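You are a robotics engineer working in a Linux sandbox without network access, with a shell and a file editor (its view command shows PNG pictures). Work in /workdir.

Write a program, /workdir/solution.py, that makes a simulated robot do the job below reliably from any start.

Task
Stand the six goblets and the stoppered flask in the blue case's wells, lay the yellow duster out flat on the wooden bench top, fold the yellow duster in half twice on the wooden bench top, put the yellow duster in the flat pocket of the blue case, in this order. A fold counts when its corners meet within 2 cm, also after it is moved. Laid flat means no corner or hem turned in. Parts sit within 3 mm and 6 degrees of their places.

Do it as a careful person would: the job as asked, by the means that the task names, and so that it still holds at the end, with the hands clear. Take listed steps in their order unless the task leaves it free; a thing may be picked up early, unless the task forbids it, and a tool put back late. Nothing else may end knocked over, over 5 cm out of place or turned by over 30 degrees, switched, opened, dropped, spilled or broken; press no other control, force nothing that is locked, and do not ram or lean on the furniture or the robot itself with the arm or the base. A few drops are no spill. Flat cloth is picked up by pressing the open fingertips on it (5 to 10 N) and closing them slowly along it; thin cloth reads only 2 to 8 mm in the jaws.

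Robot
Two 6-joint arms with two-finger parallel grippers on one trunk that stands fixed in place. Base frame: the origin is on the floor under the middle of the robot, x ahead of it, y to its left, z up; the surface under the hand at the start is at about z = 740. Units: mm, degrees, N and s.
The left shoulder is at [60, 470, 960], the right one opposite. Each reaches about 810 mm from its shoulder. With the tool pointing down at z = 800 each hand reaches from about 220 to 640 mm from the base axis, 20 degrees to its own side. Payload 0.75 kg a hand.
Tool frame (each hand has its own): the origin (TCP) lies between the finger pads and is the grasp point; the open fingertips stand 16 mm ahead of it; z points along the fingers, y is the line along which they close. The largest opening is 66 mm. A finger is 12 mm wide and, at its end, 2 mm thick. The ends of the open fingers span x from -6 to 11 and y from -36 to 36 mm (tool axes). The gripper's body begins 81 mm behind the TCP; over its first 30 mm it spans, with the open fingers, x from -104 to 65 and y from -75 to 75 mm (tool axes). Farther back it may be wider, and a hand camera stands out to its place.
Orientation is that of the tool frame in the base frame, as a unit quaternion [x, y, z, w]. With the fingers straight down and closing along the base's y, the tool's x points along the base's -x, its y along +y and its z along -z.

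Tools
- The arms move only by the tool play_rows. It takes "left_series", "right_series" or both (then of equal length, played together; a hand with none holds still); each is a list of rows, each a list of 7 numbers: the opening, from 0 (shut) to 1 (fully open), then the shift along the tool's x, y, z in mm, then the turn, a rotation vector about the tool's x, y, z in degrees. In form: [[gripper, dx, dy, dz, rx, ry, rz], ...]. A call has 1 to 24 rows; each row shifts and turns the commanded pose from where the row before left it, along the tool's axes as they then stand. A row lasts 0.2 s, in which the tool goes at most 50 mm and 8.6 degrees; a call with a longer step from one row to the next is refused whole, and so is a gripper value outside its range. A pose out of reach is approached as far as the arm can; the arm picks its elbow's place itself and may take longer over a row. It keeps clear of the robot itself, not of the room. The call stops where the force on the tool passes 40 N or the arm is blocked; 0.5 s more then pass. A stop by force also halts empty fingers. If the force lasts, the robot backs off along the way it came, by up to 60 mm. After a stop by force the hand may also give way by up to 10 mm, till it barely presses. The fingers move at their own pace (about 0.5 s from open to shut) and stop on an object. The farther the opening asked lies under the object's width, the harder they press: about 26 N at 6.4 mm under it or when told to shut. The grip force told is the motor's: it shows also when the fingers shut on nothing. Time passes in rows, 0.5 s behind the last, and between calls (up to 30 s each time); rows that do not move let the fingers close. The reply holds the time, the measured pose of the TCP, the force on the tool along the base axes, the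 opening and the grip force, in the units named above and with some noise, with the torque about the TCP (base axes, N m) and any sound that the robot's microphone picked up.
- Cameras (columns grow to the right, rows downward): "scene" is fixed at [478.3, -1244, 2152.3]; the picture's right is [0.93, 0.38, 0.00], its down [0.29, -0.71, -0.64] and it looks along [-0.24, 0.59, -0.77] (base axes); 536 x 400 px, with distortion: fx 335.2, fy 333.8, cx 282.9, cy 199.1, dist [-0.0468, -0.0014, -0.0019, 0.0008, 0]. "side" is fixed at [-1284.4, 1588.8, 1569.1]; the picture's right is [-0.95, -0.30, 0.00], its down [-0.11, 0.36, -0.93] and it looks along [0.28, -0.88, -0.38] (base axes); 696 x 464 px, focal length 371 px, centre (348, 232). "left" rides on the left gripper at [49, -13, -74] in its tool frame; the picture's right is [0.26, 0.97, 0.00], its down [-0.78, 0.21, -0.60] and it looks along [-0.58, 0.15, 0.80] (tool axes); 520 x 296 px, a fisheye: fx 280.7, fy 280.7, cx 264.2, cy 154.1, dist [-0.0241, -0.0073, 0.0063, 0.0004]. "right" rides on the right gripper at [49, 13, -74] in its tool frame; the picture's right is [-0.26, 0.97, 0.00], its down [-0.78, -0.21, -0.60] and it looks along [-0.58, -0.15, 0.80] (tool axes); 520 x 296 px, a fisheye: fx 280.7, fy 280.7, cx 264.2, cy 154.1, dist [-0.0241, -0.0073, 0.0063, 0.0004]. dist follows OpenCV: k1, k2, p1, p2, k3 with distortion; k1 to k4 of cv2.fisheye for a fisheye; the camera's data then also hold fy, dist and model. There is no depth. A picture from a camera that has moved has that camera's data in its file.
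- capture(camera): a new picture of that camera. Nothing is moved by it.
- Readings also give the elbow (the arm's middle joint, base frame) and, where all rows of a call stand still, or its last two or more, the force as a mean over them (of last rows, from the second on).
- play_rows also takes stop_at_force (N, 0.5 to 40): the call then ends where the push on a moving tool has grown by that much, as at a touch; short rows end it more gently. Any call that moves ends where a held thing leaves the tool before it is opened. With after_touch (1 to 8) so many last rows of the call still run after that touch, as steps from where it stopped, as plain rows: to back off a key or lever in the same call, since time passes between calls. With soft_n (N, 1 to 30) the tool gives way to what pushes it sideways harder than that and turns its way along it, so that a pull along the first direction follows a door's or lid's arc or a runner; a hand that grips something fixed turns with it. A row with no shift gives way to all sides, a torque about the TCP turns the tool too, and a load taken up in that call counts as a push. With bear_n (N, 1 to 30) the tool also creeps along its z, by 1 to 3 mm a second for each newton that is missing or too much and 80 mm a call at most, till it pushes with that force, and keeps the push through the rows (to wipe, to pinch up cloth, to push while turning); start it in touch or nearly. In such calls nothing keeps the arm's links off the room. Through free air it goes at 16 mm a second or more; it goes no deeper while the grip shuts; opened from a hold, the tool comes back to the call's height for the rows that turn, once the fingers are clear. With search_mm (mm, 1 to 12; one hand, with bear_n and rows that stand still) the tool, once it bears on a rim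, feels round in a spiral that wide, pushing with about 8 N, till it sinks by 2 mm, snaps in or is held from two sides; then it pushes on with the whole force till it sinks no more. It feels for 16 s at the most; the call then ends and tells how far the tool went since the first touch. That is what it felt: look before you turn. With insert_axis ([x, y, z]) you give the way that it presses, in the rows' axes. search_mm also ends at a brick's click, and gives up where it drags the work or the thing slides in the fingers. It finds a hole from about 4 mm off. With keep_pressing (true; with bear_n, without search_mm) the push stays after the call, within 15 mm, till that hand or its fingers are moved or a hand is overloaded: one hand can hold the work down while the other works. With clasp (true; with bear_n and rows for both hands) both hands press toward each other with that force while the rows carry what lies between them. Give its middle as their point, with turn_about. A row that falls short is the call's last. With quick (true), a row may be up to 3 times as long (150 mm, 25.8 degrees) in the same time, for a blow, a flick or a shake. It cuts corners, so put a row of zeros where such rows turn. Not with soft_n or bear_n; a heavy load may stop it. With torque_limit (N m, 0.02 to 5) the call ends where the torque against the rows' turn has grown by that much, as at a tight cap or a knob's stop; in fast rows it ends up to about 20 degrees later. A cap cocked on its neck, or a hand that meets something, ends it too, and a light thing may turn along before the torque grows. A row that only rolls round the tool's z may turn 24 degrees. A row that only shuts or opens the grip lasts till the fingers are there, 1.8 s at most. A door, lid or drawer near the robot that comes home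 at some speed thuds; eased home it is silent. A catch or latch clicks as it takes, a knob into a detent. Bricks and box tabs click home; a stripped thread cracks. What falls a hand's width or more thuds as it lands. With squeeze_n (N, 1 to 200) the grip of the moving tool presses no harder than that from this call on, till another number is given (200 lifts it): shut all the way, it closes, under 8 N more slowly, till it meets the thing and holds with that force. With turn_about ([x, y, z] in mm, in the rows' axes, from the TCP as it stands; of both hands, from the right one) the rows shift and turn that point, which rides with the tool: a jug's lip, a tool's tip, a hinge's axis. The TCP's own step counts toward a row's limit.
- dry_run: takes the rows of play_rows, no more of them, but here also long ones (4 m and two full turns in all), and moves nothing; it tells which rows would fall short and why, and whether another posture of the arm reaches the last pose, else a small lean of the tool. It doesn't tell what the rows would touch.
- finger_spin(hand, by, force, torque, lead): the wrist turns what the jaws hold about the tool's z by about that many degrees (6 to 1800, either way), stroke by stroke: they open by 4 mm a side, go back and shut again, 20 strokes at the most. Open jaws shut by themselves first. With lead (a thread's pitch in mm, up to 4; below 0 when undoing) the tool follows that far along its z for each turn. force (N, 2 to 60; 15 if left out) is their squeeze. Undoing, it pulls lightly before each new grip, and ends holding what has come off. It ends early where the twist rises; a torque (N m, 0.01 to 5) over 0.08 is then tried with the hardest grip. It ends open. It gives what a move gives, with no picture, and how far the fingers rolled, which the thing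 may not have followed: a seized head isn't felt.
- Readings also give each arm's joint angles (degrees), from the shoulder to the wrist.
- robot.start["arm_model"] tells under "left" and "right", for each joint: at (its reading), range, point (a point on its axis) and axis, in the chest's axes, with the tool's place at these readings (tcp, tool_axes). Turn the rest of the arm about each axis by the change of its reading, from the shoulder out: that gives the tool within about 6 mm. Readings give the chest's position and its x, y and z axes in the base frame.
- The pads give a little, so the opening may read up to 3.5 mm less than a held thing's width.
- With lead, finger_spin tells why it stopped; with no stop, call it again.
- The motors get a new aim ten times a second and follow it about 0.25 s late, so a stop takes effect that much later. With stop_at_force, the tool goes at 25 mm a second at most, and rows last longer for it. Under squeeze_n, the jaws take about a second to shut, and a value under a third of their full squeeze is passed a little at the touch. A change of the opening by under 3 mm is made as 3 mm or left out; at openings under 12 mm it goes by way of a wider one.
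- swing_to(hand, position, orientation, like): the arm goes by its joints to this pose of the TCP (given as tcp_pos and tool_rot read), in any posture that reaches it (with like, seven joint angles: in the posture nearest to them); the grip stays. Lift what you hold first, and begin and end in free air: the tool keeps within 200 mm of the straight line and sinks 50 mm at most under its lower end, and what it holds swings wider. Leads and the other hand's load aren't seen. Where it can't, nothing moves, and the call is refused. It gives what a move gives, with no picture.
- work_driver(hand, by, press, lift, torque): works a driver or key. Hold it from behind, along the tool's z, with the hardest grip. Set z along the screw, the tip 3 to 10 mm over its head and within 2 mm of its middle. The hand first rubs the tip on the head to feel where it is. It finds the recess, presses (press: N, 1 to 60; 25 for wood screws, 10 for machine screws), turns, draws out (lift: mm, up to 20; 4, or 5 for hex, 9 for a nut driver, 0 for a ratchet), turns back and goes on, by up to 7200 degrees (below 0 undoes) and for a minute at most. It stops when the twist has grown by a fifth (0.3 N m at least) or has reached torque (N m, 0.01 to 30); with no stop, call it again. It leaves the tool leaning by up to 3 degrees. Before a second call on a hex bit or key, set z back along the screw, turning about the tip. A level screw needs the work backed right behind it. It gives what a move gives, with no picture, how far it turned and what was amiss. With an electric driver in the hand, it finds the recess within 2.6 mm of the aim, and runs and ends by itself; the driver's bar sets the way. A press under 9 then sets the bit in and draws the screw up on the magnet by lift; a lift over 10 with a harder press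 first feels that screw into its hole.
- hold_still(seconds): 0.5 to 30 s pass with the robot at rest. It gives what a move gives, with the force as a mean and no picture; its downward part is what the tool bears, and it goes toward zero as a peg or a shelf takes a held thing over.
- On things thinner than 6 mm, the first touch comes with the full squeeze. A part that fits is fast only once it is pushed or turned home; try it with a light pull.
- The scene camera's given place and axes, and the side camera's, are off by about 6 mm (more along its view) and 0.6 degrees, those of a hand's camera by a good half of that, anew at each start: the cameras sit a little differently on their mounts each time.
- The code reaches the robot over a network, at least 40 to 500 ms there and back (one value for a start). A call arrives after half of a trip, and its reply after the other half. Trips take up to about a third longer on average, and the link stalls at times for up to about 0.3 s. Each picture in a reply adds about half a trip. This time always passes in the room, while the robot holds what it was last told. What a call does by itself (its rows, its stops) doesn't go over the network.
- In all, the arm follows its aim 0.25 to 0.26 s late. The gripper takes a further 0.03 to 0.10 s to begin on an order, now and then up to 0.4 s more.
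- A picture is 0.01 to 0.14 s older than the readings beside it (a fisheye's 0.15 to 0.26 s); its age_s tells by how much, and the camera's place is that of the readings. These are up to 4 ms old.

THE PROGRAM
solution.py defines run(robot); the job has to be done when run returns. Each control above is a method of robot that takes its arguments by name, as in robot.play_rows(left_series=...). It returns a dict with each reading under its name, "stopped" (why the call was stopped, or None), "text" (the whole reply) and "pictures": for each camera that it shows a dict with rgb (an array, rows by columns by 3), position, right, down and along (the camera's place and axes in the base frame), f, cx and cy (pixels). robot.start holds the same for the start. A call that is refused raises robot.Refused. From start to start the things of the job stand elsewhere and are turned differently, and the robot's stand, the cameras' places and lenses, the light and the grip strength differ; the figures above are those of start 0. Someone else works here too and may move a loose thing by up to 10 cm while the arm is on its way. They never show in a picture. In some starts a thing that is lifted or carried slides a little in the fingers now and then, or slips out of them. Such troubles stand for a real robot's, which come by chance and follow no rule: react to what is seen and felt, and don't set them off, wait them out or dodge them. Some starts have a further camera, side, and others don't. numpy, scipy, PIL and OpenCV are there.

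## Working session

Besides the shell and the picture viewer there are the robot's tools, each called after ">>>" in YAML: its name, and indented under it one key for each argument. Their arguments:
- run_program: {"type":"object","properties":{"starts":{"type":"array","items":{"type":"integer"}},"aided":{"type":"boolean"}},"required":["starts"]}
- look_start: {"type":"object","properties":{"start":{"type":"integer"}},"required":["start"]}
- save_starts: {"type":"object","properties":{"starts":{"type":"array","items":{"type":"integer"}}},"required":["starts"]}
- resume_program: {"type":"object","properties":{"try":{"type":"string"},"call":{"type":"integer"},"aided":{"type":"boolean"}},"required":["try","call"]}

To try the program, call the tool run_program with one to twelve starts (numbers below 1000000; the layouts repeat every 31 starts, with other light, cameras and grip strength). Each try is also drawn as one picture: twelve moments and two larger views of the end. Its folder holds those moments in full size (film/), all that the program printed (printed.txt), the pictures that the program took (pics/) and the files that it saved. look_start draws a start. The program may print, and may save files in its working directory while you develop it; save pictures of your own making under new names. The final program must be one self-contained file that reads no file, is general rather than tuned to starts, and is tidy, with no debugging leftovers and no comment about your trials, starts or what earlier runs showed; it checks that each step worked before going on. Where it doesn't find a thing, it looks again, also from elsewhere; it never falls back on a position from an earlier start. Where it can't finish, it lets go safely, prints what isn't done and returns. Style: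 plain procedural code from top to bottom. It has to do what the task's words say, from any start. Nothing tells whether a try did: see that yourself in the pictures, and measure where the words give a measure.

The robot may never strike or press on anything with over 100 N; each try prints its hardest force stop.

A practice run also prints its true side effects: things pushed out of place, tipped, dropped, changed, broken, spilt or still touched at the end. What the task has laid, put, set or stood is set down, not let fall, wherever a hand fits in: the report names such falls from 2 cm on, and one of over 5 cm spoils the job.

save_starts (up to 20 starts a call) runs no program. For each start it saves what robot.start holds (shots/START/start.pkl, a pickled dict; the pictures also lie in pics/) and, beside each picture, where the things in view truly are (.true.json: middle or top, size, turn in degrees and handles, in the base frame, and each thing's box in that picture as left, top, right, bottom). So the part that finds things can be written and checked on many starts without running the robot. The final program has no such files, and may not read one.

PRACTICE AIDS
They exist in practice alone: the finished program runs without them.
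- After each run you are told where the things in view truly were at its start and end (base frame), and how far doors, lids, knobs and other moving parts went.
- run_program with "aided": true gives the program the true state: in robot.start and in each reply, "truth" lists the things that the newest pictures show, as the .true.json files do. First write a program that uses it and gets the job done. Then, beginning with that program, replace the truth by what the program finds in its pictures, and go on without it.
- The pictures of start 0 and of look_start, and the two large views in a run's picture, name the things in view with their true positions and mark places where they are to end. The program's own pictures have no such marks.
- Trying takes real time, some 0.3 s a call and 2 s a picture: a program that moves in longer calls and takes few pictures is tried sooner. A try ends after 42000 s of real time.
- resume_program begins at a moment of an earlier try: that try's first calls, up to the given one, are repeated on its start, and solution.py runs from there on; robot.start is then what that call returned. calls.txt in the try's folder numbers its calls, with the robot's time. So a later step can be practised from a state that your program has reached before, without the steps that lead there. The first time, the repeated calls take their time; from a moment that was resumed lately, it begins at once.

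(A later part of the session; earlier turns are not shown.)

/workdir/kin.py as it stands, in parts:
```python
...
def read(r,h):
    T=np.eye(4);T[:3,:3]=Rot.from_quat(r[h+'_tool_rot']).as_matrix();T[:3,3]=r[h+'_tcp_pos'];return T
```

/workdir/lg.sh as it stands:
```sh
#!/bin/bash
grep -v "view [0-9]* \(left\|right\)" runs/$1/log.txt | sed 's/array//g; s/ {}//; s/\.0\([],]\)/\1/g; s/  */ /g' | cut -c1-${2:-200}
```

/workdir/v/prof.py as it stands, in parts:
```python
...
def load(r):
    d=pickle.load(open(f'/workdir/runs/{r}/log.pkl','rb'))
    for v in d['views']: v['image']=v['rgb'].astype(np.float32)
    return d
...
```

```bash
cd /workdir && cat src/g_set_see.py src/c_room.py
```

```text
# ---------------------------------------------------------------- seeing the goblets, the flask and its stopper

# Each thing's outline from foot to top: height, radius, and 1 where the band from there on is brass.
SHAPES = dict(
    goblet=np.array([(0, 0, 1), (0, 14.9, 1), (3.5, 14.9, 1), (6.5, 7.5, 1), (10, 4.2, 1), (14, 3.8, 1), (20, 5, 1),
                     (23, 4.2, 1), (27, 7.5, 0), (29.5, 12, 0), (35, 15.2, 0), (45, 16.4, 0), (60, 16.9, 1), (60, 0, 1)]),
    flask=np.array([(0, 0, 0), (0, 22.5, 0), (20, 24.3, 0), (40, 25.4, 0), (50, 24.5, 0), (58, 22, 0), (65, 18, 0),
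                    (72, 13, 0), (78, 10.3, 0), (90, 9.6, 0), (102, 10, 1), (104, 12.3, 1), (107, 12.3, 1), (107, 0, 1)]),
    stopper=np.array([(0, 0, 1), (0, 5.3, 1), (3, 6.6, 1), (12, 6.7, 1), (12, 11, 1), (23, 11, 1), (24.5, 6.5, 1),
                      (27, 4.8, 1), (31, 5.6, 1), (35, 3.8, 1), (39.3, 0, 1)]))
HEIGHT = {kind: shape[-1, 0] for kind, shape in SHAPES.items()}
RADIUS = {kind: shape[:, 1].max() for kind, shape in SHAPES.items()}
BRASS_AT = dict(goblet=8, stopper=19)            # the height of the middle of a thing's brass
WELL_FLOOR = 768.0
BLOCK = (115, -243)              # the stopper's wooden block, in the board's frame


def brassiness(view):
    """1 where a pixel shows brass or a glint on it, else 0; nan where the fingers may be."""
    if "brass" not in view:
        r, g, b = np.moveaxis(cv2.GaussianBlur(view["image"], (0, 0), 0.6) + 6, -1, 0)
        golden = np.clip((np.log(g / b) - 0.5 * np.log(r / g) - 0.31) / 0.25, 0, 1) * np.clip((r - 62) / 25, 0, 1)
        _, labels, sizes, _ = cv2.connectedComponentsWithStats(np.uint8((b > 160) & (b > 0.87 * np.maximum(r, g))))
        paper = grown((sizes[labels, 4] > 900) & (labels > 0), 1)
        glint = np.clip((g - 172) / 20, 0, 1) * np.clip((1.16 - r / g) / 0.04, 0, 1) * ~paper
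        view["brass"] = np.where(finger_shadow(view), np.nan, np.maximum(golden, glint) * (r > 0.95 * g)).astype(np.float32)
    return view["brass"]


def foreground(view):
    """As brassiness, but also 1 for a goblet's bowl: warm against felt and velvet, and dark against wood."""
    if "warm" not in view:
        r, g, b = np.moveaxis(cv2.GaussianBlur(view["image"], (0, 0), 0.6) + 6, -1, 0)
        board = np.zeros(r.shape, np.uint8)
        paint(board, view, carry(WORLD["board"], box_shell((-160, -288, BOARD), (160, 102, BOARD + 1), 30)))
        view["warm"] = (r > g) & (b < 1.02 * g) & ((r < 1.8 * g) | (b < 0.75 * g)) & ((board > 0) | (r < 120))
    return np.maximum(brassiness(view), view["warm"])


def paint(mask, view, points):
    """Mark what a convex body covers in a picture."""
    pixels = np.clip(project(view, points), -2000, 2000)
    cv2.fillConvexPoly(mask, cv2.convexHull(np.rint(pixels).astype(np.int32)), 1)


def finger_shadow(view):
    mask = np.zeros(view["rgb"].shape[:2], np.uint8)
    if view["width"] < FULL - 3:
        points = finger_points(view["width"])
        for side in (points[:, 1] > 0, points[:, 1] < 0):
            paint(mask, view, carry(view["T"] @ inverse(mount(view["hand"])), points[side]))
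    return grown(mask, 3) | ARM[view["hand"]]["fingers"]


def thing_shadow(view, things):
    """The pixels that these things cover."""
    mask = np.zeros(view["rgb"].shape[:2], np.uint8)
    ring = np.array([toward(a) for a in range(0, 360, 20)])
    for thing in things:
        rings = [carry(thing["T"], h * UP + (r + 1.5) * ring) for h, r, _ in SHAPES[thing["kind"]]]
        for lower, upper in zip(rings, rings[1:]):
            paint(mask, view, np.vstack([lower, upper]))
    return grown(mask, 2)


def thing_edges(kind, eye):
    """A thing's outline and mouth as seen from `eye` (its own frame): points, tangents, normals, brass or not."""
    h, r, brass = SHAPES[kind].T
    dh, dr, off, side = np.diff(h), np.diff(r), np.hypot(eye[0], eye[1]) + 1e-6, np.arctan2(eye[1], eye[0])
    found = []
    for i in range(len(dh)):
        steps = int(np.hypot(dh[i], dr[i]) / 2 + 1)
        for t in (np.arange(steps) + 0.5) / steps if dh[i] > 0 else ():
            hi, ri = h[i] + t * dh[i], r[i] + t * dr[i]
            cosine = (ri + dr[i] / dh[i] * (eye[2] - hi)) / off
            if abs(cosine) < 1:
                found += [(hi, ri, s * np.arccos(cosine), dr[i], 0, dh[i], brass[i]) for s in (-1, 1)]
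        if i and dh[i - 1] * dr[i] < dr[i - 1] * dh[i]:
            angles = np.linspace(0, 2 * np.pi, int(np.pi * r[i]), endpoint=False)
            below, above = (dh[k] * (off * np.cos(angles) - r[i]) > dr[k] * (eye[2] - h[i]) for k in (i - 1, i))
            edge = (below != above) | (above & (brass[i] > brass[i - 1]))
            found += [(h[i], r[i], a, 0, 1, 0, brass[i] if up else brass[i - 1]) for a, up in zip(angles[edge], above[edge])]
    hi, ri, angle, outward, round_, upward, golden = np.array(found).T
    normals = np.stack([np.cos(angle + side), np.sin(angle + side), 0 * angle], 1)
    points = ri[:, None] * normals + hi[:, None] * UP
    tangents = unit(outward[:, None] * normals + round_[:, None] * np.cross(UP, normals) + upward[:, None] * UP)
    reach = np.r_[-np.arange(1, 45, 1.5), np.arange(1, 45, 1.5)]
    ray = (points + 0.7 * normals)[:, None] + reach[:, None] * unit(eye - points)[:, None]
    hit = np.hypot(ray[..., 0], ray[..., 1]) < np.interp(ray[..., 2], h, r, left=-1, right=-1)
    alike = brass[np.clip(np.searchsorted(h, ray[..., 2]) - 1, 0, None)] == golden[:, None]
    first_behind = np.argmax(hit & (reach < 0), axis=1)
    rows = np.arange(len(points))
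    seen = ~np.any(hit & (reach > 0), axis=1) & ~(hit & alike)[rows, first_behind]
    return points[seen], tangents[seen], normals[seen], golden[seen] > 0


def sunken(points, eye):
    """Which points in a well are hidden by its edge."""
    p, e = (carry(inverse(WORLD["case"]), v) for v in (points, eye))
    top = p + (e - p) * ((INSERT - p[:, 2]) / (e[2] - p[:, 2]))[:, None]
    outside = (np.linalg.norm(top[:, None, :2] - WELLS[:, :2], axis=-1) - WELLS[:, 2]).min(1)
    return (p[:, 2] < INSERT + 1) & (p[:, 0] > 30) & (np.abs(p[:, 1]) < 96) & (outside > -1.5)


def edges_in_view(view, kind, T):
    """A thing's edge points (its own frame), their pixels, their normals in the picture, and which are brass."""
    camera = inverse(T) @ view["T"]
    edges = thing_edges(kind, camera[:3, 3])
    hidden = sunken(carry(T, edges[0]), view["T"][:3, 3])
    points, tangents, normals, golden = (column[~hidden] for column in edges)
    return (points, *edge_normals(view, camera, points, tangents, normals), golden)


def pixels_a_mm(view, point):
    return view["f"] / length(view["T"][:3, 3] - point)


def find_thing_edges(view, kind, T, reach):
    """Look for a thing's edges within `reach` mm: points, where they show, normals, weights; how many should show."""
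    points, at, n, golden = edges_in_view(view, kind, T)
    brass = brassiness(view)
    use = ~np.isnan(sample(brass, at + 2 * n, np.nan) + sample(brass, at - 2 * n, np.nan))
    points, at, n, golden = points[use], at[use], n[use], golden[use]
    if not len(points):
        return points, at, n, np.zeros(0), 0
    reach = np.ceil(max(reach * pixels_a_mm(view, middle_of(kind, T)), 2))
    offsets = np.arange(-reach - 2, reach + 2.1, 0.5)
    colours = profiles(view["image"], at, n, offsets)
    gold = np.nan_to_num(profiles(brass, at, n, offsets), nan=0.5)
    slope, true_slope = (2 * np.linalg.norm(gaussian_filter1d(c, 1.3, axis=1, order=1), axis=-1)[:, 4:-4]
                         for c in (colours, colours ** 2))
    inner, outer = colours[:, :-8].max(-1), colours[:, 8:].max(-1)
    likely = np.where(golden[:, None], np.maximum(gold[:, :-8], gold[:, 2:-6]) - gold[:, 8:] - 0.3,
                      np.clip((outer - inner) / 30, 0, 0.7) * (inner < 125) * (gold[:, :-8] < 0.5))
    shift, merit = best_steps(true_slope, np.sqrt(slope) * np.maximum(likely, 0), offsets[4:-4])
    good = merit > 0.5
    return points[good], (at + shift[:, None] * n)[good], n[good], np.where(golden, 1.0, 0.3)[good], np.where(golden, 1.0, 0.3).sum()


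def middle_of(kind, T):
    return carry(T, HEIGHT[kind] / 2 * UP)


def skin(kind):
    """Points on a thing, in its own frame."""
    ring = np.array([toward(a) for a in range(0, 360, 30)])
    return np.vstack([h * UP + r * ring for h, r, _ in SHAPES[kind][1::2]])


def fit_thing(views, kind, guess, spread, reach=4.0):
    """Fit a thing's pose to its edges, within `spread` (mm, degrees) of a guess; with the share of edges that fit."""
    centre = pose(HEIGHT[kind] / 2 * UP)
    prior, M, share = np.diag(np.asarray(spread, float) ** -2), guess @ centre, 0.0
    for within in [mm for mm in (reach, reach / 2) if mm > 1.6] + [1.5, 1.0]:
        edges = [(view, *find_thing_edges(view, kind, M @ inverse(centre), within)) for view in views]
        expected = sum(edge[-1] for edge in edges)
        edges = [(view, points - centre[:3, 3], *rest) for view, points, *rest in edges if len(points)]
        if expected < 12 or not edges:
            return guess, 0.0

        def misses(pose_):
            return np.concatenate([((found - project(view, carry(pose_, points))) * n).sum(1) / pixels_a_mm(view, M[:3, 3])
                                   for view, points, found, n, _, _ in edges])

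        weights = np.concatenate([edge[4] for edge in edges])
        pixel = np.concatenate([np.full(len(points), 1 / pixels_a_mm(view, M[:3, 3])) for view, points, *_ in edges])
        J = np.stack([(misses(M) - misses(nudged(M, 0.01 * e))) / 0.01 for e in np.eye(6)], 1)
        scale = np.maximum(0.25 + 0.3 * pixel, within / 3.5)
        for _ in range(6):
            miss = misses(M)
            w = weights / (1 + (miss / scale) ** 2) / (2 * scale) ** 2
            M = nudged(M, np.linalg.solve(J.T @ (w[:, None] * J) + prior, J.T @ (w * miss) + prior @ gap(guess @ centre, M)))
        share = float(weights[np.abs(misses(M)) < 0.4 + 0.6 * pixel].sum() / expected)
    return M @ inverse(centre), share


def support(spot):
    """The height of what lies under a spot."""
    x, y, _ = carry(inverse(WORLD["case"]), [spot[0], spot[1], 0])
    if abs(x) < 155 and abs(y) < 100:
        return POCKET if x < 30 else INSERT
    x, y, _ = carry(inverse(WORLD["board"]), [spot[0], spot[1], 0])
    return BOARD if abs(x) < 166 and -294 < y < 108 else BENCH


def supports(spot):
    """The heights of what may lie under a spot that is known within a few millimetres."""
    return {support(spot + 7 * toward(angle)) for angle in range(0, 360, 90)}


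def standing(spot, level):
    return pose([spot[0], spot[1], level])


UPRIGHT = (5, 5, 0.3, 0.3, 0.3, 0.3)


def brass_spots(views, level, radius):
    """The places on a level where all pictures show a patch of brass that wide, with their scores, the best first."""
    grid = carry(WORLD["board"], level_grid(-215, 290, -430, 150, level, 2.0))
    seen = np.array([sample(brassiness(view), project(view, grid), np.nan) for view in views])
    total, count = np.nansum(seen, axis=0), np.float32((~np.isnan(seen)).sum(0))
    inner, outer = (cv2.filter2D(total, -1, kernel) / (cv2.filter2D(count, -1, kernel) + 0.3 * kernel.sum())
                    for kernel in (np.float32(disk(int(r / 2))) for r in (radius, 1.7 * radius)))
    score, spots = inner - outer, []
    while score.max() > 0.12 and len(spots) < 14:
        spots.append((score.max(), grid[np.unravel_index(score.argmax(), score.shape)]))
        score[np.linalg.norm(grid - spots[-1][1], axis=-1) < 22] = 0
    return spots


def leave_out(views, things):
    """From now on, pay no heed to the pixels of these things in the pictures."""
    for view in views:
        view["brass"] = np.where(thing_shadow(view, things), np.nan, brassiness(view)).astype(np.float32)


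def resting_poses(kind, spot):
    """The ways a thing can lie, or the stopper stand, with its brass about a spot."""
    level = support(spot)
    if length((spot - carry(WORLD["board"], [*BLOCK, 0]))[:2]) < 20:
        return [standing(carry(WORLD["board"], [*BLOCK, 0]), level + 2)] * (kind == "stopper")
    rests = dict(goblet=[(88, 15.2)], stopper=[(90, 11), (117, 11)])[kind]
    poses = [pose([spot[0], spot[1], level + height], turn(2, yaw) @ turn(1, tilt)) @ pose(-BRASS_AT[kind] * UP)
             for tilt, height in rests for yaw in range(0, 360, 15)]
    return poses + [standing(spot, level)] * (kind == "stopper")


def match_thing(views, kind, T, shifts):
    """How well a thing's outline suits the pictures at the best of these shifts, and its pose there."""
    total, count = np.zeros(len(shifts)), np.zeros(len(shifts))
    for view in views:
        _, at, n, golden = edges_in_view(view, kind, T)
        middle = middle_of(kind, T)
        moved = at + (project(view, middle + shifts) - project(view, middle))[:, None]
        step = max(1.4 * pixels_a_mm(view, middle), 1.5) * n
        for shown, use in ((brassiness(view), golden), (foreground(view), slice(None))):
            contrast = sample(shown, (moved - step)[:, use], np.nan) - sample(shown, (moved + step)[:, use], np.nan)
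            total += np.nansum(contrast, axis=1)
            count += (~np.isnan(contrast)).sum(1)
    score = total / (count + 20)
    return score.max(), shifted(T, shifts[score.argmax()])


def best_matches(views, kind, poses, shifts, count):
    return sorted((match_thing(views, kind, T, shifts) for T in poses), key=lambda match: -match[0])[:count]


def find_standing(views):
    """The goblets and the flask that stand outside the wells."""
    things = []
    for kind, level, radius in (("goblet", BOARD + 56, 16), ("flask", BOARD + 103, 12)):
        for _, spot in brass_spots(views, level, radius):
            T, share = max((fit_thing(views, kind, standing(spot, under), UPRIGHT, 7.0) for under in supports(spot)),
                           key=lambda fit: fit[1])
            dev_print(" ", kind, spot.round(), T[:3, 3].round(1), round(share, 2))  #DEV
            if share > 0.33 and all(length((T - other["T"])[:2, 3]) > 25 for other in things):
                things.append(dict(kind=kind, T=T, share=share))
        leave_out(views, things)
    return things


LOOSE = (5, 5, 1.5, 6, 6, 10)


def fit_resting(views, kind, spot, reach=12.0):
    """The pose of a stopper, or of a goblet on its side, about a spot; with the share of its edges that fit."""
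    shifts, best = level_grid(-reach, reach + 1, -reach, reach + 1, 0, 1.5).reshape(-1, 3), (None, 0.0)
    for score, T in best_matches(views, kind, resting_poses(kind, spot), shifts, 5 if kind == "goblet" else 1):
        T = shifted(T, (support(middle_of(kind, T)) - support(spot)) * UP)
        T, share = fit_thing(views, kind, T, UPRIGHT if T[2, 2] > 0.9 else LOOSE)
        best = max(best, (T, (share + score) / 2), key=lambda fit: fit[1])
    if best[0] is not None: dev_print("  resting", kind, spot.round(), middle_of(kind, best[0]).round(1), best[0][:3, 2].round(2).tolist(), round(best[1], 2))  #DEV
    return best


def stray_spots(views):
    """Where brass shows at any height at which a fallen thing may lie, the likeliest first."""
    found = sorted((entry for level in range(752, 801, 12) for entry in brass_spots(views, level, 10)), key=lambda entry: -entry[0])
    spots = []
    for _, spot in found:
        if -4 < spot[2] - support(spot) < 45 and all(length((spot - other)[:2]) > 30 for other in spots):
            spots.append(spot)
    return spots


def rests_plausibly(kind, T):
    """Whether a thing at T is neither sunk into what lies under it, but for a well's depth, nor afloat."""
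    gaps = [point[2] - min(supports(point)) + 7 * (support(point) == INSERT) for point in carry(T, skin(kind))[::2]]
    return -5 < min(gaps) < 17


def fit_stray(views, kind, spot):
    """The pose of a thing that rests in any way with its brass about a spot; with how well it suits the pictures."""
    shifts, fits = np.array(list(product(range(-9, 10, 3), repeat=3))), [(None, 0.0)]
    poses = [pose(spot, turn(2, yaw) @ turn(1, tilt)) @ pose(-BRASS_AT[kind] * UP)
             for yaw, tilt in [(0, 0), (0, 180), *product(range(0, 360, 15), (55, 72, 90, 112))]]
    for _, T in best_matches(views, kind, poses, shifts, 10):
        T, share = fit_thing(views, kind, T, (5, 5, 5, 8, 8, 10))
        if rests_plausibly(kind, T):
            fits.append((T, (share + np.mean([match_thing([view], kind, T, shifts / 6)[0] for view in views])) / 2))
    T, merit = max(fits, key=lambda fit: fit[1])
    dev_print("  stray", kind, spot.round(), T is not None and (middle_of(kind, T).round(), round(np.degrees(np.arccos(T[2, 2]))), round(heading(T[:3, 2]))), round(merit, 2))  #DEV
    return T, merit


def in_vain(kind, T):
    """How often a close look has found nothing where this thing is thought to be."""
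    return sum(length(middle_of(kind, T) - miss) < 15 for miss in WORLD["misses"])


def find_strays(views, kind):
    """Poses in which a missing thing may lie, the likeliest first."""
    fits = [fit_stray(views, kind, spot) for spot in stray_spots(views)[:8]]
    fits = [(T, merit - 0.1 * in_vain(kind, T)) for T, merit in fits if T is not None]
    return [T for T, merit in sorted(fits, key=lambda fit: -fit[1]) if merit > 0.17]


def find_resting(views, missing):
    """The likeliest of what lies about for the missing kinds; less likely where a close look found nothing."""
    things = []
    for _, spot in brass_spots(views, BOARD + 8, 10)[:7]:
        share, kind, T = max(((fit[1], kind, fit[0]) for kind in set(missing) for fit in [fit_resting(views, kind, spot)]),
                             key=lambda entry: entry[0])
        if share > 0.4:
            things.append(dict(kind=kind, T=T, share=share - 0.15 * in_vain(kind, T)))
            leave_out(views, things[-1:])
    things.sort(key=lambda thing: -thing["share"])
    return [thing for kind in set(missing) for thing in [t for t in things if t["kind"] == kind][:missing.count(kind)]]


PLACES = [("goblet", well) for well in GOBLET_WELLS] + [("flask", FLASK_WELL)]
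PLUGGED = pose(95 * UP)          # the stopper's pose in the flask's frame


def well_pose(well):
    return pose(carry(WORLD["case"], [*well, WELL_FLOOR]))


def found_at(views, kind, place, T):
    """The thing that stands in a place with the pose T, or on its edge; `home` tells whether it sits right."""
    (low, low_share), (high, high_share) = (fit_thing(views, kind, shifted(T, height * UP), (2, 2, 0.8, 5, 5, 1), 5.0)
                                            for height in (0, 10))
    off = gap(low @ pose(HEIGHT[kind] / 2 * UP), T @ pose(HEIGHT[kind] / 2 * UP))
    felt = place in WORLD["seated"]
    home = low_share > high_share - 0.1 * felt and (felt or length(off[:2]) < 2.5 and length(off[3:5]) < 5)
    dev_print("  place", place, "%.2f/%.2f" % (low_share, high_share), low_share > 0.2 and off.round(1), "%.1f,%.0f" % (length(off[:2]), length(off[3:5])))  #DEV
    if max(low_share, high_share) < (0.3 if felt else 0.45 if place == "mouth" else 0.38):
        return []
    return [dict(kind=kind, T=T if home else low if low_share > high_share else high, share=1.0, place=place, home=home)]


def missing_from(things):
    kinds = [thing["kind"] for thing in things]
    return ["goblet"] * (6 - kinds.count("goblet")) + ["stopper"] * (1 - kinds.count("stopper"))


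def find_set(views):
    """All things of the set that these pictures show."""
    things = [thing for kind, well in PLACES for thing in found_at(views, kind, well, well_pose(well))]
    for flask in [thing for thing in things if thing["kind"] == "flask"]:
        things += found_at(views, "stopper", "mouth", flask["T"] @ PLUGGED)
    leave_out(views, things)
    things += find_standing(views)
    return things + (find_resting(views, missing_from(things)) if missing_from(things) else [])


# ---------------------------------------------------------------- keeping clear

FINGERTIP = np.array([4.0, 0.0, TIP])
PLATE = (-250, -610, 770), (178, 610, 845)       # what the arms stand on, with the room that they keep from it


def box_shell(low, high, step=9.0):
    axes = [np.linspace(a, b, int(np.ceil((b - a) / step)) + 1) for a, b in zip(low, high)]
    grid = np.stack(np.meshgrid(*axes, indexing="ij"), -1).reshape(-1, 3)
    return grid[np.any((grid == low) | (grid == high), axis=1)]


def gripper_body(hand):
    """Points on the rail, the camera, the bracket opposite it and the wrist, in the tool frame."""
    camera_y = -13 * SIDE[hand]
    return np.vstack([box_shell((-36, -76, -100), (26, 76, -76), 12),
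                      box_shell((20, camera_y - 13, -98), (65, camera_y + 13, -73)),
                      box_shell((-110, -24, -140), (-36, 24, -92), 13),
                      box_shell((-38, -22, -225), (20, 22, -100), 22)])


BODY = {hand: gripper_body(hand) for hand in SIDE}


def finger_points(width):
    """Points on both fingers at an opening, in the tool frame."""
    points = []
    for back in (0, 4, 8, 13, 19, 26, 34, 43, 53, 64, 76, 90):
        for x in np.linspace(max(-0.44 * back, -31), min(8 + 0.25 * back, 27), 3 if back < 15 else 5):
            for y in (0.06 * back, min(2 + 0.38 * back, 27)):
                points += [(x, s * (width / 2 + y), TIP - back) for s in (-1, 1)]
    return np.array(points)


def box_distance(points, low, high):
    out = np.maximum(np.subtract(low, points), np.subtract(points, high))
    return np.linalg.norm(np.maximum(out, 0), axis=-1) + np.minimum(out.max(-1), 0)


def rod_distance(points, a, b, radius):
    """Distance from a cylinder with the axis from a to b."""
    axis, offset = unit(np.subtract(b, a)), points - np.asarray(a)
    along = offset @ axis
    out = np.stack([np.linalg.norm(offset - along[:, None] * axis, axis=1) - radius,
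                    np.maximum(-along, along - length(np.subtract(b, a)))], 1)
    return np.linalg.norm(np.maximum(out, 0), axis=1) + np.minimum(out.max(1), 0)


def case_distance(points):
    """Distance from the case's walls and insert, from the board and from the room behind it where the leaflet leans."""
    p, b = (carry(inverse(WORLD[frame]), points) for frame in ("case", "board"))
    boxes = [((-155, -100, 700), (155, 100, POCKET)), ((30, -100, 700), (155, 100, INSERT)),
             ((-155, -100, 700), (-151, 100, RIM)), ((151, -100, 700), (155, 100, RIM)),
             ((-155, -100, 700), (155, -96, RIM)), ((-155, 96, 700), (155, 100, RIM))]
    board = box_distance(b, (-165, -293, 700), (165, 107, BOARD))
    leaflet = np.maximum(200 + 0.45 * (b[:, 2] - BENCH) - b[:, 0], np.abs(b[:, 1] + 93) - 225)
    return np.min([box_distance(p, low, high) for low, high in boxes] + [board, leaflet], axis=0)


def clearance(hand, T, width, rods=None):
    """How far the gripper at T stays from the case and from the things (rods) that stand about."""
    body = carry(T, BODY[hand])
    points = np.vstack([carry(T, finger_points(width)), body])
    low = points[points[:, 2] < 960]
    room = body[:, 2].min() - BENCH
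    if len(low):
        room = min([room, case_distance(low).min(), box_distance(low, *PLATE).min()]
                   + [rod_distance(low, *rod).min() for rod in (WORLD.get("rods", []) if rods is None else rods)])
    return float(room)


def hands_apart(hand, T):
    """How far the open gripper at T stays from the other one."""
    other = OTHER[hand]
    return cdist(carry(T, np.vstack([finger_points(FULL), BODY[hand]])),
                 carry(tool(other), np.vstack([finger_points(ARM[other]["width"]), BODY[other]]))).min()
```

```bash
cd /workdir && ls runs | tail -30; cat ls.sh; ./ls.sh 083_start23 170 | tail -32
```

```text
080_start24
080_start3
080_start4
080_start7
080_start9
081_start14
082_start1
082_start11
082_start12
082_start15
082_start2
082_start21
082_start29
082_start3
082_start5
082_start6
082_start8
082_start9
083_start11
083_start15
083_start16
083_start17
083_start18
083_start23
083_start25
083_start26
083_start27
083_start28
083_start3
083_start30
#!/bin/bash
# compact log of the set phase: places on one line
./lg.sh $1 400 | grep -v "goblet \[.*\] \[\|flask \[.*\] \[\|False\|travel at\|\] case [0-9]\|resting" | awk '/ place /{sub(/^\[[^]]*\] place /,""); sub(/\[.*\]/,"/"); gsub(/ /,""); p=p" "$0; next} {if(p!=""){print "  P"p; p=""} print}' | grep -v "\] at \[\| side " | cut -c1-${2:-170}
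[375 773s] stray goblet [ 601. -263. 752.] (([ 625., -254., 767.]), 59, 0) 0.21
[375 773s] stray goblet [ 603. -217. 752.] (([ 623., -209., 771.]), 62, 1) 0.24
[384 815s] stray goblet [429. -85. 808.] (([429., -85., 784.]), 180, 142) 0.57
[384 815s] stray stopper [ 549. -268. 764.] (([ 561., -258., 760.]), 113, 23) 0.34
[384 815s] stray stopper [ 275. -271. 752.] (([ 272., -272., 755.]), 90, 69) 0.2
[384 815s] stray stopper [ 601. -263. 752.] (([ 606., -254., 760.]), 115, -110) 0.18
[384 815s] stray stopper [ 603. -217. 752.] (([ 609., -208., 752.]), 78, -128) 0.2
[393 849s] stray stopper [ 272. -273. 755.] (([ 271., -263., 757.]), 75, 74) 0.17
[402 864s] stray stopper [ 610. -208. 752.] (([ 604., -218., 754.]), 92, -92) 0.14
[403 866s] MARK set12 call 403
[403 866s] plan -inf None
[403 866s] plan -inf None
[403 866s] plan -inf None
[403 866s] plan -inf None
[403 866s] plan -inf None
[403 866s] plan -inf None
[403 866s] plan -inf None
[403 866s] plan -inf None
[403 866s] plan -inf None
[403 866s] plan -inf None
[403 866s] plan -inf None
[403 866s] plan -inf None
[403 866s] plan -inf None
[403 866s] plan -inf None
[403 866s] plan -inf None
[403 866s] plan -inf None
[403 866s] plan -inf None
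[403 866s] plan -inf None
[403 866s] plan -inf None
[403 866s] plan -inf None
[403 866s] File "solution.py", line 3059, in run | File "solution.py", line 3156, in main | File "solution.py", line 2907, in stand_set | <run_path>.Trouble: not all of t
[403 866s] real time 1436
```

```bash
cd /workdir && grep -v "plan -inf\|stray\|place (\|resting\|travel at\| case " runs/083_start23/log.txt | grep -n "stopper\|mouth\|press\|MARK\|down\|flask \[" | cut -c1-180 | tail -42
```

```text
91:[129 257s]  down [ 1.7 -0.6 -0.8] [ 9.3  5.5 -4. ] 31.9
96:[139 272s]   flask [ 552. -172.  855.] [ 548.6 -170.4  752.3] 0.79
97:[139 272s]   flask [ 327. -398.  855.] [ 325.  -399.7  740. ] 0.07
98:[140 276s] MARK set4 call 140
107:[151 299s]  down [-0.6  0.3 -1.8] [-15.3 -12.1   2.6] 32.1
110:[161 313s]   flask [ 550. -172.  855.] [ 548.6 -170.4  752.4] 0.8
111:[162 317s] MARK set5 call 162
120:[183 357s]   flask [ 550. -172.  855.] [ 548.6 -170.5  752.4] 0.77
121:[183 357s]   flask [ 325. -400.  855.] [ 320.1 -400.2  740. ] 0.09
122:[184 361s] MARK set6 call 184
130:[195 385s]  down [-0.7 -0.2  0.2] [-14.4 -14.5   1. ] 31.9
133:[205 399s]   flask [ 552. -172.  855.] [ 548.6 -170.5  752.4] 0.81
134:[205 399s]   flask [427. -91. 855.] [426.3 -92.8 756. ] 0.34
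135:[205 399s]   flask [ 327. -398.  855.] [ 325.9 -396.8  740. ] 0.05
136:[233 460s] MARK set7 call 233
138:[236 464s] take flask [-2.1 -1.2  0.5  0.  -0.1  0. ] 0.77
144:[244 479s]  down [0.8 1.7 0.9] [-11.6 -10.1   3.3] 21.3
145:[254 493s]   place mouth 0.15/0.15 False 1.6,1
147:[254 493s]   flask [427. -91. 855.] [426.3 -92.8 756. ] 0.34
148:[273 535s] MARK set8 call 273
149:[273 535s] plan 11.1 ['stopper', (array([ 485., -247.,  784.]), -252, 35), (array([554., -13., 895.]), 48, 35)]
150:[276 539s] take stopper [ 0.5 -0.8 -0.1 -0.1 -0.   0. ] 0.59
154:[281 548s]  flask [ 0.1 -0.9 -0.   0.   0.   0. ] 0.94
157:[283 549s]  flask [-0.7 -0.8  0.6  0.1 -0.1  0. ] 0.84
159:[284 554s]  down [-3.8 -0.2  5.4] [2.6 3.5 8.1] 20.5
160:[285 556s] press [-0.2  1.6  4.2  0.5  0.1 -0.1] F [-0.3 -0.3  9. ] 20.5
161:[286 557s] press [-0.9  0.4  4.1  0.   0.2  0. ] F [ 6.8  5.8 13.8] 20.5
162:[287 558s] press [-3.  -1.1  1.9 -0.6  0.7  0.1] F [-0.3 -0.2 16.3] 20.5
163:[288 560s] press [-2.9 -1.5  0.7 -0.6  0.9  0.2] F [-2.5 -1.8 20.1] 20.5
164:[289 561s] press [-1.8 -1.2 -0.  -0.5  0.5  0.2] F [ 4.7  4.  25.7] 20.5
165:[300 576s]   place mouth 0.40/0.21 [ 0.   2.5  0.2  2.5 -4.8  0. ] 2.5,5
168:[300 576s]   flask [427. -91. 855.] [426.2 -93.  756. ] 0.34
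169:[300 576s]   flask [ 329. -398.  855.] [ 327.6 -397.9  740. ] 0.08
170:[301 589s] MARK set9 call 301
171:[319 616s]   place mouth 0.39/0.28 [ 1.2  2.1  0.2 -1.1 -6.7 -0. ] 2.5,7
173:[329 660s] MARK set10 call 329
174:[347 694s]   place mouth 0.31/0.28 [ 2.5  2.3  0.2 -2.6 -3.8 -0. ] 3.4,5
176:[357 739s] MARK set11 call 357
177:[375 773s]   place mouth 0.28/0.23 [ 0.7  2.6 -0.1  2.1 -4.4  0. ] 2.7,5
179:[375 773s]   flask [ 617. -441.  855.] [ 616.2 -443.7  740. ] 0.01
180:[403 866s] MARK set12 call 403
181:[403 866s] File "solution.py", line 3059, in run | File "solution.py", line 3156, in main | File "solution.py", line 2907, in stand_set | <run_path>.Trouble: not all of the gob
```

```bash
cd /workdir && grep -n -i "force\|stop" runs/082_start21/log.txt | grep -v stopper | cut -c1-200 | head; ls runs/082_start21; cat dg.sh
```

```text
402:[231 414s] stopped: stopped in row 3 (right hand): the force on the tool passed its limit at 40 N (the readings are from after the stop); the commanded pose is now the measured one
429:[251 448s] stopped: stopped in row 5 (left hand): the held thing left the tool; the commanded pose is now the measured one
430:[252 449s] stopped: stopped in row 3 (left hand): the held thing left the tool; the commanded pose is now the measured one
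calls.txt
film.png
log.txt
mark_atend2.pkl
mark_atend4.pkl
mark_corner.pkl
mark_flat.pkl
mark_fold1.pkl
mark_fold1up.pkl
mark_fold2.pkl
mark_packed.pkl
mark_set0.pkl
mark_set1.pkl
mark_set10.pkl
mark_set2.pkl
mark_set3.pkl
mark_set4.pkl
mark_set5.pkl
mark_set6.pkl
mark_set7.pkl
mark_set8.pkl
mark_set9.pkl
printed.txt
solution.py
#!/bin/bash
# dg.sh RUN : digest
for r in /workdir/runs/$1*; do echo "== ${r##*/}"; grep -h "SET DONE\|SPREAD\|MISHAP\|FLAT\|TENT\|FOLD\|PACKED\|STOPPED\|NOT CLEAR\|real time\|File\|trouble\|over the edge" $r/log.txt | sed 's/\.0\b//g; s/, /,/g; s/np.float64//g; s/corners \[\[.*\]\] //; s/ {}//; s/area [0-9]* //' | cut -c1-150; done
```

```bash
cd /workdir && sed -n 372,440p runs/082_start21/log.txt | grep -v "place (\|goblet \[\|flask \[.*\] \[" | cut -c1-190; sed -n 226,234p runs/082_start21/calls.txt | cut -c1-200; sed -n 1,30p runs/083_start23/printed.txt | cut -c1-200; grep -n "281 \|282 \|283 \|284 \|279 \|280 " runs/083_start23/log.txt | cut -c1-160 | grep "^[0-9]*:\[2[78]"
```

```text
[212 383s]   resting stopper [ 586. -237.  760.] 0.44 [ 580.7 -234.2  771.5] [-0.0, -0.0, 1.0] 0.47
[212 383s]   resting stopper [ 546. -271.  760.] 0.31 [ 548.3 -257.5  773.6] [-0.0, -0.0, 1.0] 0.28
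[212 383s]   resting stopper [ 564. -257.  760.] 0.31 [ 548.3 -257.5  773.6] [-0.0, -0.0, 1.0] 0.28
[212 383s]   resting stopper [ 596. -161.  760.] 0.23 [ 603.1 -152.   762.5] [-0.3, 0.83, -0.47] 0.2
[212 383s]   resting stopper [631.  61. 760.] 0.24 [618.9  65.8 750.8] [-0.04, 1.0, -0.01] 0.13
[212 383s]   resting stopper [ 592. -301.  760.] 0.2 [ 597.8 -304.4  762. ] [-0.91, -0.21, -0.34] 0.18
[213 388s] MARK set9 call 213
[213 388s] plan -7.4 ['stopper', (array([ 580., -236.,  784.]), 60, 30), (array([554., -21., 895.]), 48, 30)]
[213 388s] travel at 839 rows 1 7 2
[216 391s]   resting stopper [ 581. -234.  771.] 0.46 [ 584.7 -228.   762.8] [0.35, 0.83, -0.44] 0.39
[216 391s] take stopper [-1.3 -0.3 -0.3  0.  -0.   0. ] 0.5
[218 394s]  at [ 1.4 -1.  -0.3  0.1 -0.2 -0.2]
[219 396s]  shut 20.7 [ 1.1 -1.1 -1.  -0.1 -0.1 -0.2]
[219 396s] travel at 848 rows 5 9 2
[221 400s] held [-1.7  0.   1.4  0.8  0.7  0. ] 0.51
[221 400s]  flask [-0.3 -0.3  0.6  0.1  0.   0. ] 0.86
[221 400s]  side 225 aim [-0.2 -0.4  0.6] 0 0
[222 403s]  down [-4.9  2.6 11.4] [ 4.   2.4 12.6] 20.4
[224 404s] held [-0.3 -0.8  0.7 -1.5 -0.2  0. ] 0.48
[224 404s]  flask [ 0.1 -0.5  0.8  0.  -0.1  0. ] 0.89
[224 404s]  side 225 aim [-0.1 -0.6  0.8] 0 0
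[225 407s]  down [-3.  -0.6  4.4] [-0.8 -0.4  8.8] 20.4
[226 408s] press [-1.   0.   3.1 -0.   0.5 -0. ] F [-7.8 -7.3  8.5] 20.4
[227 409s] press [-1.2 -0.4  1.4 -0.4  0.3 -0. ] F [ 6.3  5.8 15.3] 20.2
[228 410s] press [-2.1 -1.2 -0.7 -0.4  0.3 -0.1] F [ 3.   3.4 17.6] 20.7
[229 412s] press [-2.  -1.3 -0.9 -0.4  0.5  0.1] F [-10.1  -9.4  19. ] 20.7
[230 413s] press [-2.1 -1.1 -1.5 -0.6  0.6  0.3] F [-11.8 -10.5  23.9] 20.7
[231 414s] stopped: stopped in row 3 (right hand): the force on the tool passed its limit at 40 N (the readings are from after the stop); the commanded pose is now the measured one
[234 418s] travel at 958 rows 1 6 2
[236 420s] case 80 fits 88 moved [-0.6 -0.5 -0.2] camera [-0.   0.   0.1  0.   0.   0. ]
[238 422s] case 81 fits 108 moved [-0.6 -0.5 -0.2] camera [ 0.3 -0.1 -0.1  0.   0.  -0. ]
[240 425s] case 82 fits 127 moved [-0.7 -0.6 -0.2] camera [ 0.4  0.3 -0.5 -0.  -0.  -0.1]
[242 428s] case 83 fits 67 moved [-0.8 -0.5 -0.2] camera [ 0.4 -0.2 -0.2 -0.1 -0.1 -0. ]
[242 428s]   place mouth 0.48/0.21 [-0.3  0.1  0.6 -0.1  5.4  0. ] 0.3,5
[243 430s] MARK set10 call 243
[243 430s] SET DONE
[246 437s] map view 84 n 5 area 21736.0 open 0.29
[246 437s] flat? 21736 sides [195. 114. 246. 153.] dents [69.4 10.2 19.6 24.7] hollow 45.6 doubt 0
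[246 437s] SPREAD
[250 446s] pinch left [463. 403. 744.] yaw -10 tilt 0 down [ 1.7  0.2 -0.4  0.  -0.4 -0.3] [-1.6 -0.1  9.7]
[251 448s] stopped: stopped in row 5 (left hand): the held thing left the tool; the commanded pose is now the measured one
[252 449s] stopped: stopped in row 3 (left hand): the held thing left the tool; the commanded pose is now the measured one
[255 454s]  width 2.5
[269 476s] lowest right [ 373.   77. 1252.] views 4 hang 115 angle 139 ('c0', 'err', array([6., 3., 5.]), 'others', array([-5., 14., 34., 88.]))
[269 476s] clamp right [ 383.   73. 1278.   99.  150.    4.] cost -43.9 of -43.9 opening 66.0
[274 488s] clamped 1.7 span 92 corners in tool [[26.0, 3.0, -7.0], [-45.0, 17.0, -3.0]]
[279 500s] MARK corner call 279
[292 517s] lowest left [ 420.  -11. 1095.] views 4 hang 325 angle 118 ('c2', 'err', array([ 4., -5.,  1.]), 'others', array([ -1., 106., 124., 305.]))
[292 517s] cone [41. 42. 43. 43. 43. 44.]
[292 517s] clamp left [ 386.   26. 1174.  -94.  160. -107.] cost -22.8 of -26.2 opening 52
[297 531s] clamped 1.7 span 245 corners in tool [[12.0, -13.0, 33.0], [-40.0, 44.0, -55.0]]
[300 541s] stretch [ 5.8 21.7 -0.8] span 252 [(1.7, array([ 7.3, -3.7,  5.7])), (1.4, array([0.4, 0.4, 4.2]))]
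226 407.9 s play_rows
227 409.1 s play_rows
228 410.4 s play_rows
229 411.7 s play_rows
230 412.9 s play_rows
231 414.1 s play_rows
232 415.5 s play_rows
233 417.1 s play_rows
234 418.0 s swing_to
e: not all of the goblets, the flask and its stopper could be found and reached

412:[279 544s]  shut 20.3 [ 1.8  0.9  0.4 -0.  -0.3  0.1]
413:[279 544s] travel at 819 sag 20 rows 3 11 2
414:[281 548s] held [ 0.2  1.3 -1.4  2.9 -0.3  0. ] 0.4
415:[281 548s]  flask [ 0.1 -0.9 -0.   0.   0.   0. ] 0.94
416:[283 549s] slid? 0.31 [ -3.  -3.  -1. -12.  12.  -0.] 0.36
417:[283 549s] held [0. 0. 0. 0. 0. 0.] 0.31
418:[283 549s]  flask [-0.7 -0.8  0.6  0.1 -0.1  0. ] 0.84
419:[283 549s]  side 225 aim [-0.8 -1.   0.6] (0, 0, 0)
420:[284 554s]  down [-3.8 -0.2  5.4] [2.6 3.5 8.1] 20.5
```

```bash
cd /workdir && cat > v/stp.py <<'EOF'
import pickle, sys, glob, numpy as np
np.set_printoptions(suppress=True, precision=1, linewidth=200)
for f in sorted(glob.glob('/workdir/runs/%s*/log.pkl' % sys.argv[1])):
    L = pickle.load(open(f, 'rb')); last = None
    for n, name, k, text, truth in L['calls']:
        if not truth: continue
        s = [t for t in truth if 'stopper' in t['name'] and 'block' not in t['name'] and 'flask' not in t['name'].replace("flask's", "")]; fl = [t for t in truth if t['name'].endswith('flask')]
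        if s and fl and s[0]['centre'][2] > 850:
            cur = np.round(np.subtract(s[0]['centre'], fl[0]['centre']), 1).tolist()
            if len(sys.argv) > 2 and cur != last: print(n, cur, {a: b for a, b in s[0].items() if a not in ('box', 'name')}, {a: b for a, b in fl[0].items() if a not in ('box', 'name')})
            last = cur; keep = s[0], fl[0]
    print(f.split('/')[-2], last, last and {a: b for a, b in keep[0].items() if a not in ('box', 'name', 'centre')})
EOF
python3 v/stp.py 083_start23 v | cut -c1-420; python3 v/stp.py 083 | cut -c1-260; ls runs/*/log.pkl | wc -l
```

```text
083_start23 None None
083_start11 None None
083_start15 None None
083_start16 None None
083_start17 None None
083_start18 None None
083_start23 None None
083_start25 None None
083_start26 None None
083_start27 None None
083_start28 None None
083_start3 None None
083_start30 None None
110
```

```bash
cd /workdir && python3 - <<'EOF'
import pickle
L = pickle.load(open('runs/083_start23/log.pkl', 'rb'))
for n, name, k, text, truth in L['calls']:
    if n in (292,294):
        for t in truth or []:
            if 'stopper' in t['name'] or 'flask' in t['name'] or 'decanter' in t['name']: print(n, t)
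print(sorted({t['name'] for c in L['calls'] for t in c[4] or []}))
EOF
```

```text
292 {'name': 'engraved flask', 'centre': [564.0, -16.0, 821.0], 'size': [51.0, 51.0, 107.0], 'yaw': -79.0, 'tilt': 0, 'foot_top_z': [768.0, 875.0]}
292 {'name': 'flask stopper', 'centre': [568.0, -11.0, 888.0], 'size': [22.0, 22.0, 39.0], 'yaw': -164.0, 'tilt': 26, 'foot_top_z': [864.0, 913.0]}
294 {'name': 'engraved flask', 'centre': [564.0, -16.0, 821.0], 'size': [51.0, 51.0, 107.0], 'yaw': -79.0, 'tilt': 0, 'foot_top_z': [768.0, 875.0]}
294 {'name': 'flask stopper', 'centre': [568.0, -11.0, 888.0], 'size': [22.0, 22.0, 39.0], 'yaw': -164.0, 'tilt': 26, 'foot_top_z': [864.0, 913.0]}
['blue presentation case', 'brown carton front bottom flap', 'brown carton left bottom flap', 'engraved flask', 'flask stopper', 'flat pocket of the blue case', 'goblet set board', 'goblet set leaflet', 'small goblet', 'wooden bench top', 'yellow duster']
```

```bash
cd /workdir && cat > v/stp.py <<'EOF'
import pickle, sys, glob, re, numpy as np
for f in sorted(glob.glob('/workdir/runs/%s*/log.pkl' % sys.argv[1])):
    txt = open(f.replace('.pkl', '.txt')).read()
    if 'place mouth' not in txt: continue
    L = pickle.load(open(f, 'rb')); last = None
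    for n, name, k, text, truth in L['calls']:
        s = [t for t in truth or [] if t['name'] == 'flask stopper']; fl = [t for t in truth or [] if t['name'] == 'engraved flask']
        if s and fl and s[0]['centre'][2] > 850 and np.linalg.norm(np.subtract(s[0]['centre'], fl[0]['centre'])[:2]) < 15:
            last = np.subtract(s[0]['centre'], fl[0]['centre']).astype(int).tolist(), s[0]['tilt'], fl[0]['tilt']
    if last:
        lines = txt.splitlines(); i = [j for j, l in enumerate(lines) if '] press [' in l]
        down = [l.split('down')[1].split(']')[0] + ']' for l in lines[:i[0]] if ' down [' in l][-1] if i else ''
        print(f.split('/')[-2], last, down, 'presses', len(i), i and lines[i[-1]].split('press')[1], '|', [l.split('mouth ')[1] for l in lines[i[-1] if i else 0:] if 'place mouth' in l][:1])
EOF
python3 v/stp.py 0 | cut -c1-230; for r in runs/079* runs/082*; do echo ${r##*/} $(grep -B1 -m1 "\] press" $r/log.txt | head -1 | cut -d']' -f2) $(grep "\] press" $r/log.txt | tail -1 | cut -d']' -f2-) $(grep "place mouth" $r/log.txt | tail -1| cut -d']' -f2-); done
```

```text
079_start10 down [-3.4 -0.2 1.1 press [-0.3 -0.4 -6.3 -0.1 0.4 -0.2] F [14.1 11.4 21.9] 20.6 place mouth 0.48/0.19 [-0.8 0.1 0.2 2.9 3.2 -0. ] 0.8,4
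079_start13 down [-1.5 0.3 5.4 press [-1. -1.2 -3.7 -0.4 0.6 -0.2] F [ 2.8 1.4 21.8] 20.3 place mouth 0.71/0.43 [-0.4 0.1 0.5 -0.4 6.4 -0. ] 0.5,6
079_start14 down [-1.9 1.7 1.8 press [-2.1 -0.1 -3.5 0.2 0.7 -0. ] F [ 2.9 3. 23.9] 20.4 place mouth 0.37/0.20 [-1.9 -0.1 0.4 -0.7 -1.2 0. ] 1.9,1
079_start19 down [-0.9 1.6 6. press [ 0.3 -0.6 -0.9 -0.2 0.2 0.1] F [16.5 9.9 31.8] 20.8 place mouth 0.60/0.41 [-1.8 -0.4 0.2 2. 1.9 -0. ] 1.9,3
079_start2 down [-1.5 -0.9 5.5 press [ 0.6 0. -2.5 -0.4 0.4 0.5] F [-2.5 -5.4 25.4] 20.5 place mouth 0.50/0.19 [ 0.8 0.4 -0. 0.9 4.7 0. ] 0.9,5
079_start24 down [-2.6 -0.6 4.4 press [-1.8 -1.7 -5. -0.7 0.7 0.2] F [-2.4 -1.9 19.3] 20.5 place mouth 0.57/0.20 [ 0.3 -0.3 -0.4 1.2 3. 0. ] 0.4,3
079_start4 down [-2.3 1.3 6.9 press [-0.5 -1.4 -3. -0.2 0.1 0.3] F [-0.5 -1.8 27.7] 20.6 place mouth 0.57/0.22 [ 1. -0.2 -0.3 2.1 -0.9 -0. ] 1.0,2
079_start9 down [-0.1 0.5 1.2 press [ 0.1 -0.6 -2. -0.4 -0.2 -0.1] F [-0.6 -1.8 29.4] 20.4 place mouth 0.40/0.33 [-0.1 3.4 0.5 -8.1 2.9 -0. ] 3.4,9
082_start1 down [-2.9 0.4 2.2 press [-0. -1.2 -0.6 -0.1 0. 0.1] F [ 7.4 6.3 27. ] 20.5 place mouth 0.55/0.30 [-1.6 0.3 -0.1 -0.1 -0.1 -0. ] 1.6,0
082_start11 down [-1.3 -0.7 3.7 press [-0.7 -0.7 -1.6 -0.3 0.2 -0.2] F [ 6. 5.9 25.8] 20.4 place mouth 0.34/0.17 [-0.9 0.3 -0.3 -2.4 -0.3 0. ] 1.0,2
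082_start12 down [-1.6 0.8 2.3 press [-0.8 -1.2 -6.2 -0.6 0.5 0.1] F [ 7.8 5.6 26.1] 20.5 place mouth 0.62/0.30 [-2. 0.1 0.1 2.5 -1.1 -0. ] 2.0,3
082_start15 down [-1.9 0.4 6.4 press [-1.1 -1.3 -1.8 -0.5 0.8 0.5] F [-16.3 -13.5 29.4] 20.4 place mouth 0.56/0.15 [-0.8 -1.1 -0.3 0.9 -2.3 0. ] 1.3,3
082_start2 down [-1.2 -1.8 5.1 press [ 0.5 0.1 -2.5 -0.5 0.1 0.5] F [-3.1 -7. 27.1] 20.5 place mouth 0.53/0.43 [ 0.8 -0.4 0.3 3.2 4.5 0. ] 0.9,6
082_start21 down [-3. -0.6 4.4 press [-2.1 -1.1 -1.5 -0.6 0.6 0.3] F [-11.8 -10.5 23.9] 20.7 place mouth 0.48/0.21 [-0.3 0.1 0.6 -0.1 5.4 0. ] 0.3,5
082_start29 place mouth 0.47/0.30 [-1.5 0.4 0.2 2.5 -4.3 -0. ] 1.5,5
082_start3 down [-3.4 -1. 4.6 press [-1.1 -0.8 -1.7 -0.5 0.4 0.1] F [ 5.5 4.8 28.4] 20.6 place mouth 0.64/0.21 [-0.1 0.1 0.3 -1. 1.2 0. ] 0.1,2
082_start5 down [-3.7 0.8 3.4 press [-2.2 -2.1 -3.7 -0.6 0.6 0.2] F [ 8.7 7.3 24.9] 20.4 place mouth 0.59/0.23 [-1.3 -0.8 0. 3.3 -4.2 0. ] 1.5,5
082_start6 down [-3.2 0.6 3.8 press [-0.4 -1.7 -5.1 -0.2 0.4 -0.1] F [12.9 9.3 27. ] 20.7 place mouth 0.56/0.23 [-0.6 0.6 0.1 2.3 4.1 0. ] 0.9,5
082_start8 down [-2.9 0. 3. press [-2. -1.9 -6.8 -0.4 1. -0. ] F [-9.5 -8.1 21.5] 20.5 place mouth 0.69/0.40 [-0.2 -0.4 0.1 0.2 5.1 0. ] 0.4,5
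082_start9 down [-0.1 0.7 4.7 press [-0.1 -0.5 -0.1 0.1 0.2 0.1] F [-5.9 -4.9 25.7] 20.4 place mouth 0.56/0.30 [ 1.1 1.1 -0. -3. 1.7 0. ] 1.6,3Traceback (most recent call last):
  File "/workdir/v/stp.py", line 3, in <module>
    txt = open(f.replace('.pkl', '.txt')).read()
          ~~~~^^^^^^^^^^^^^^^^^^^^^^^^^^^
FileNotFoundError: [Errno 2] No such file or directory: '/workdir/runs/003_start0/log.txt'
```

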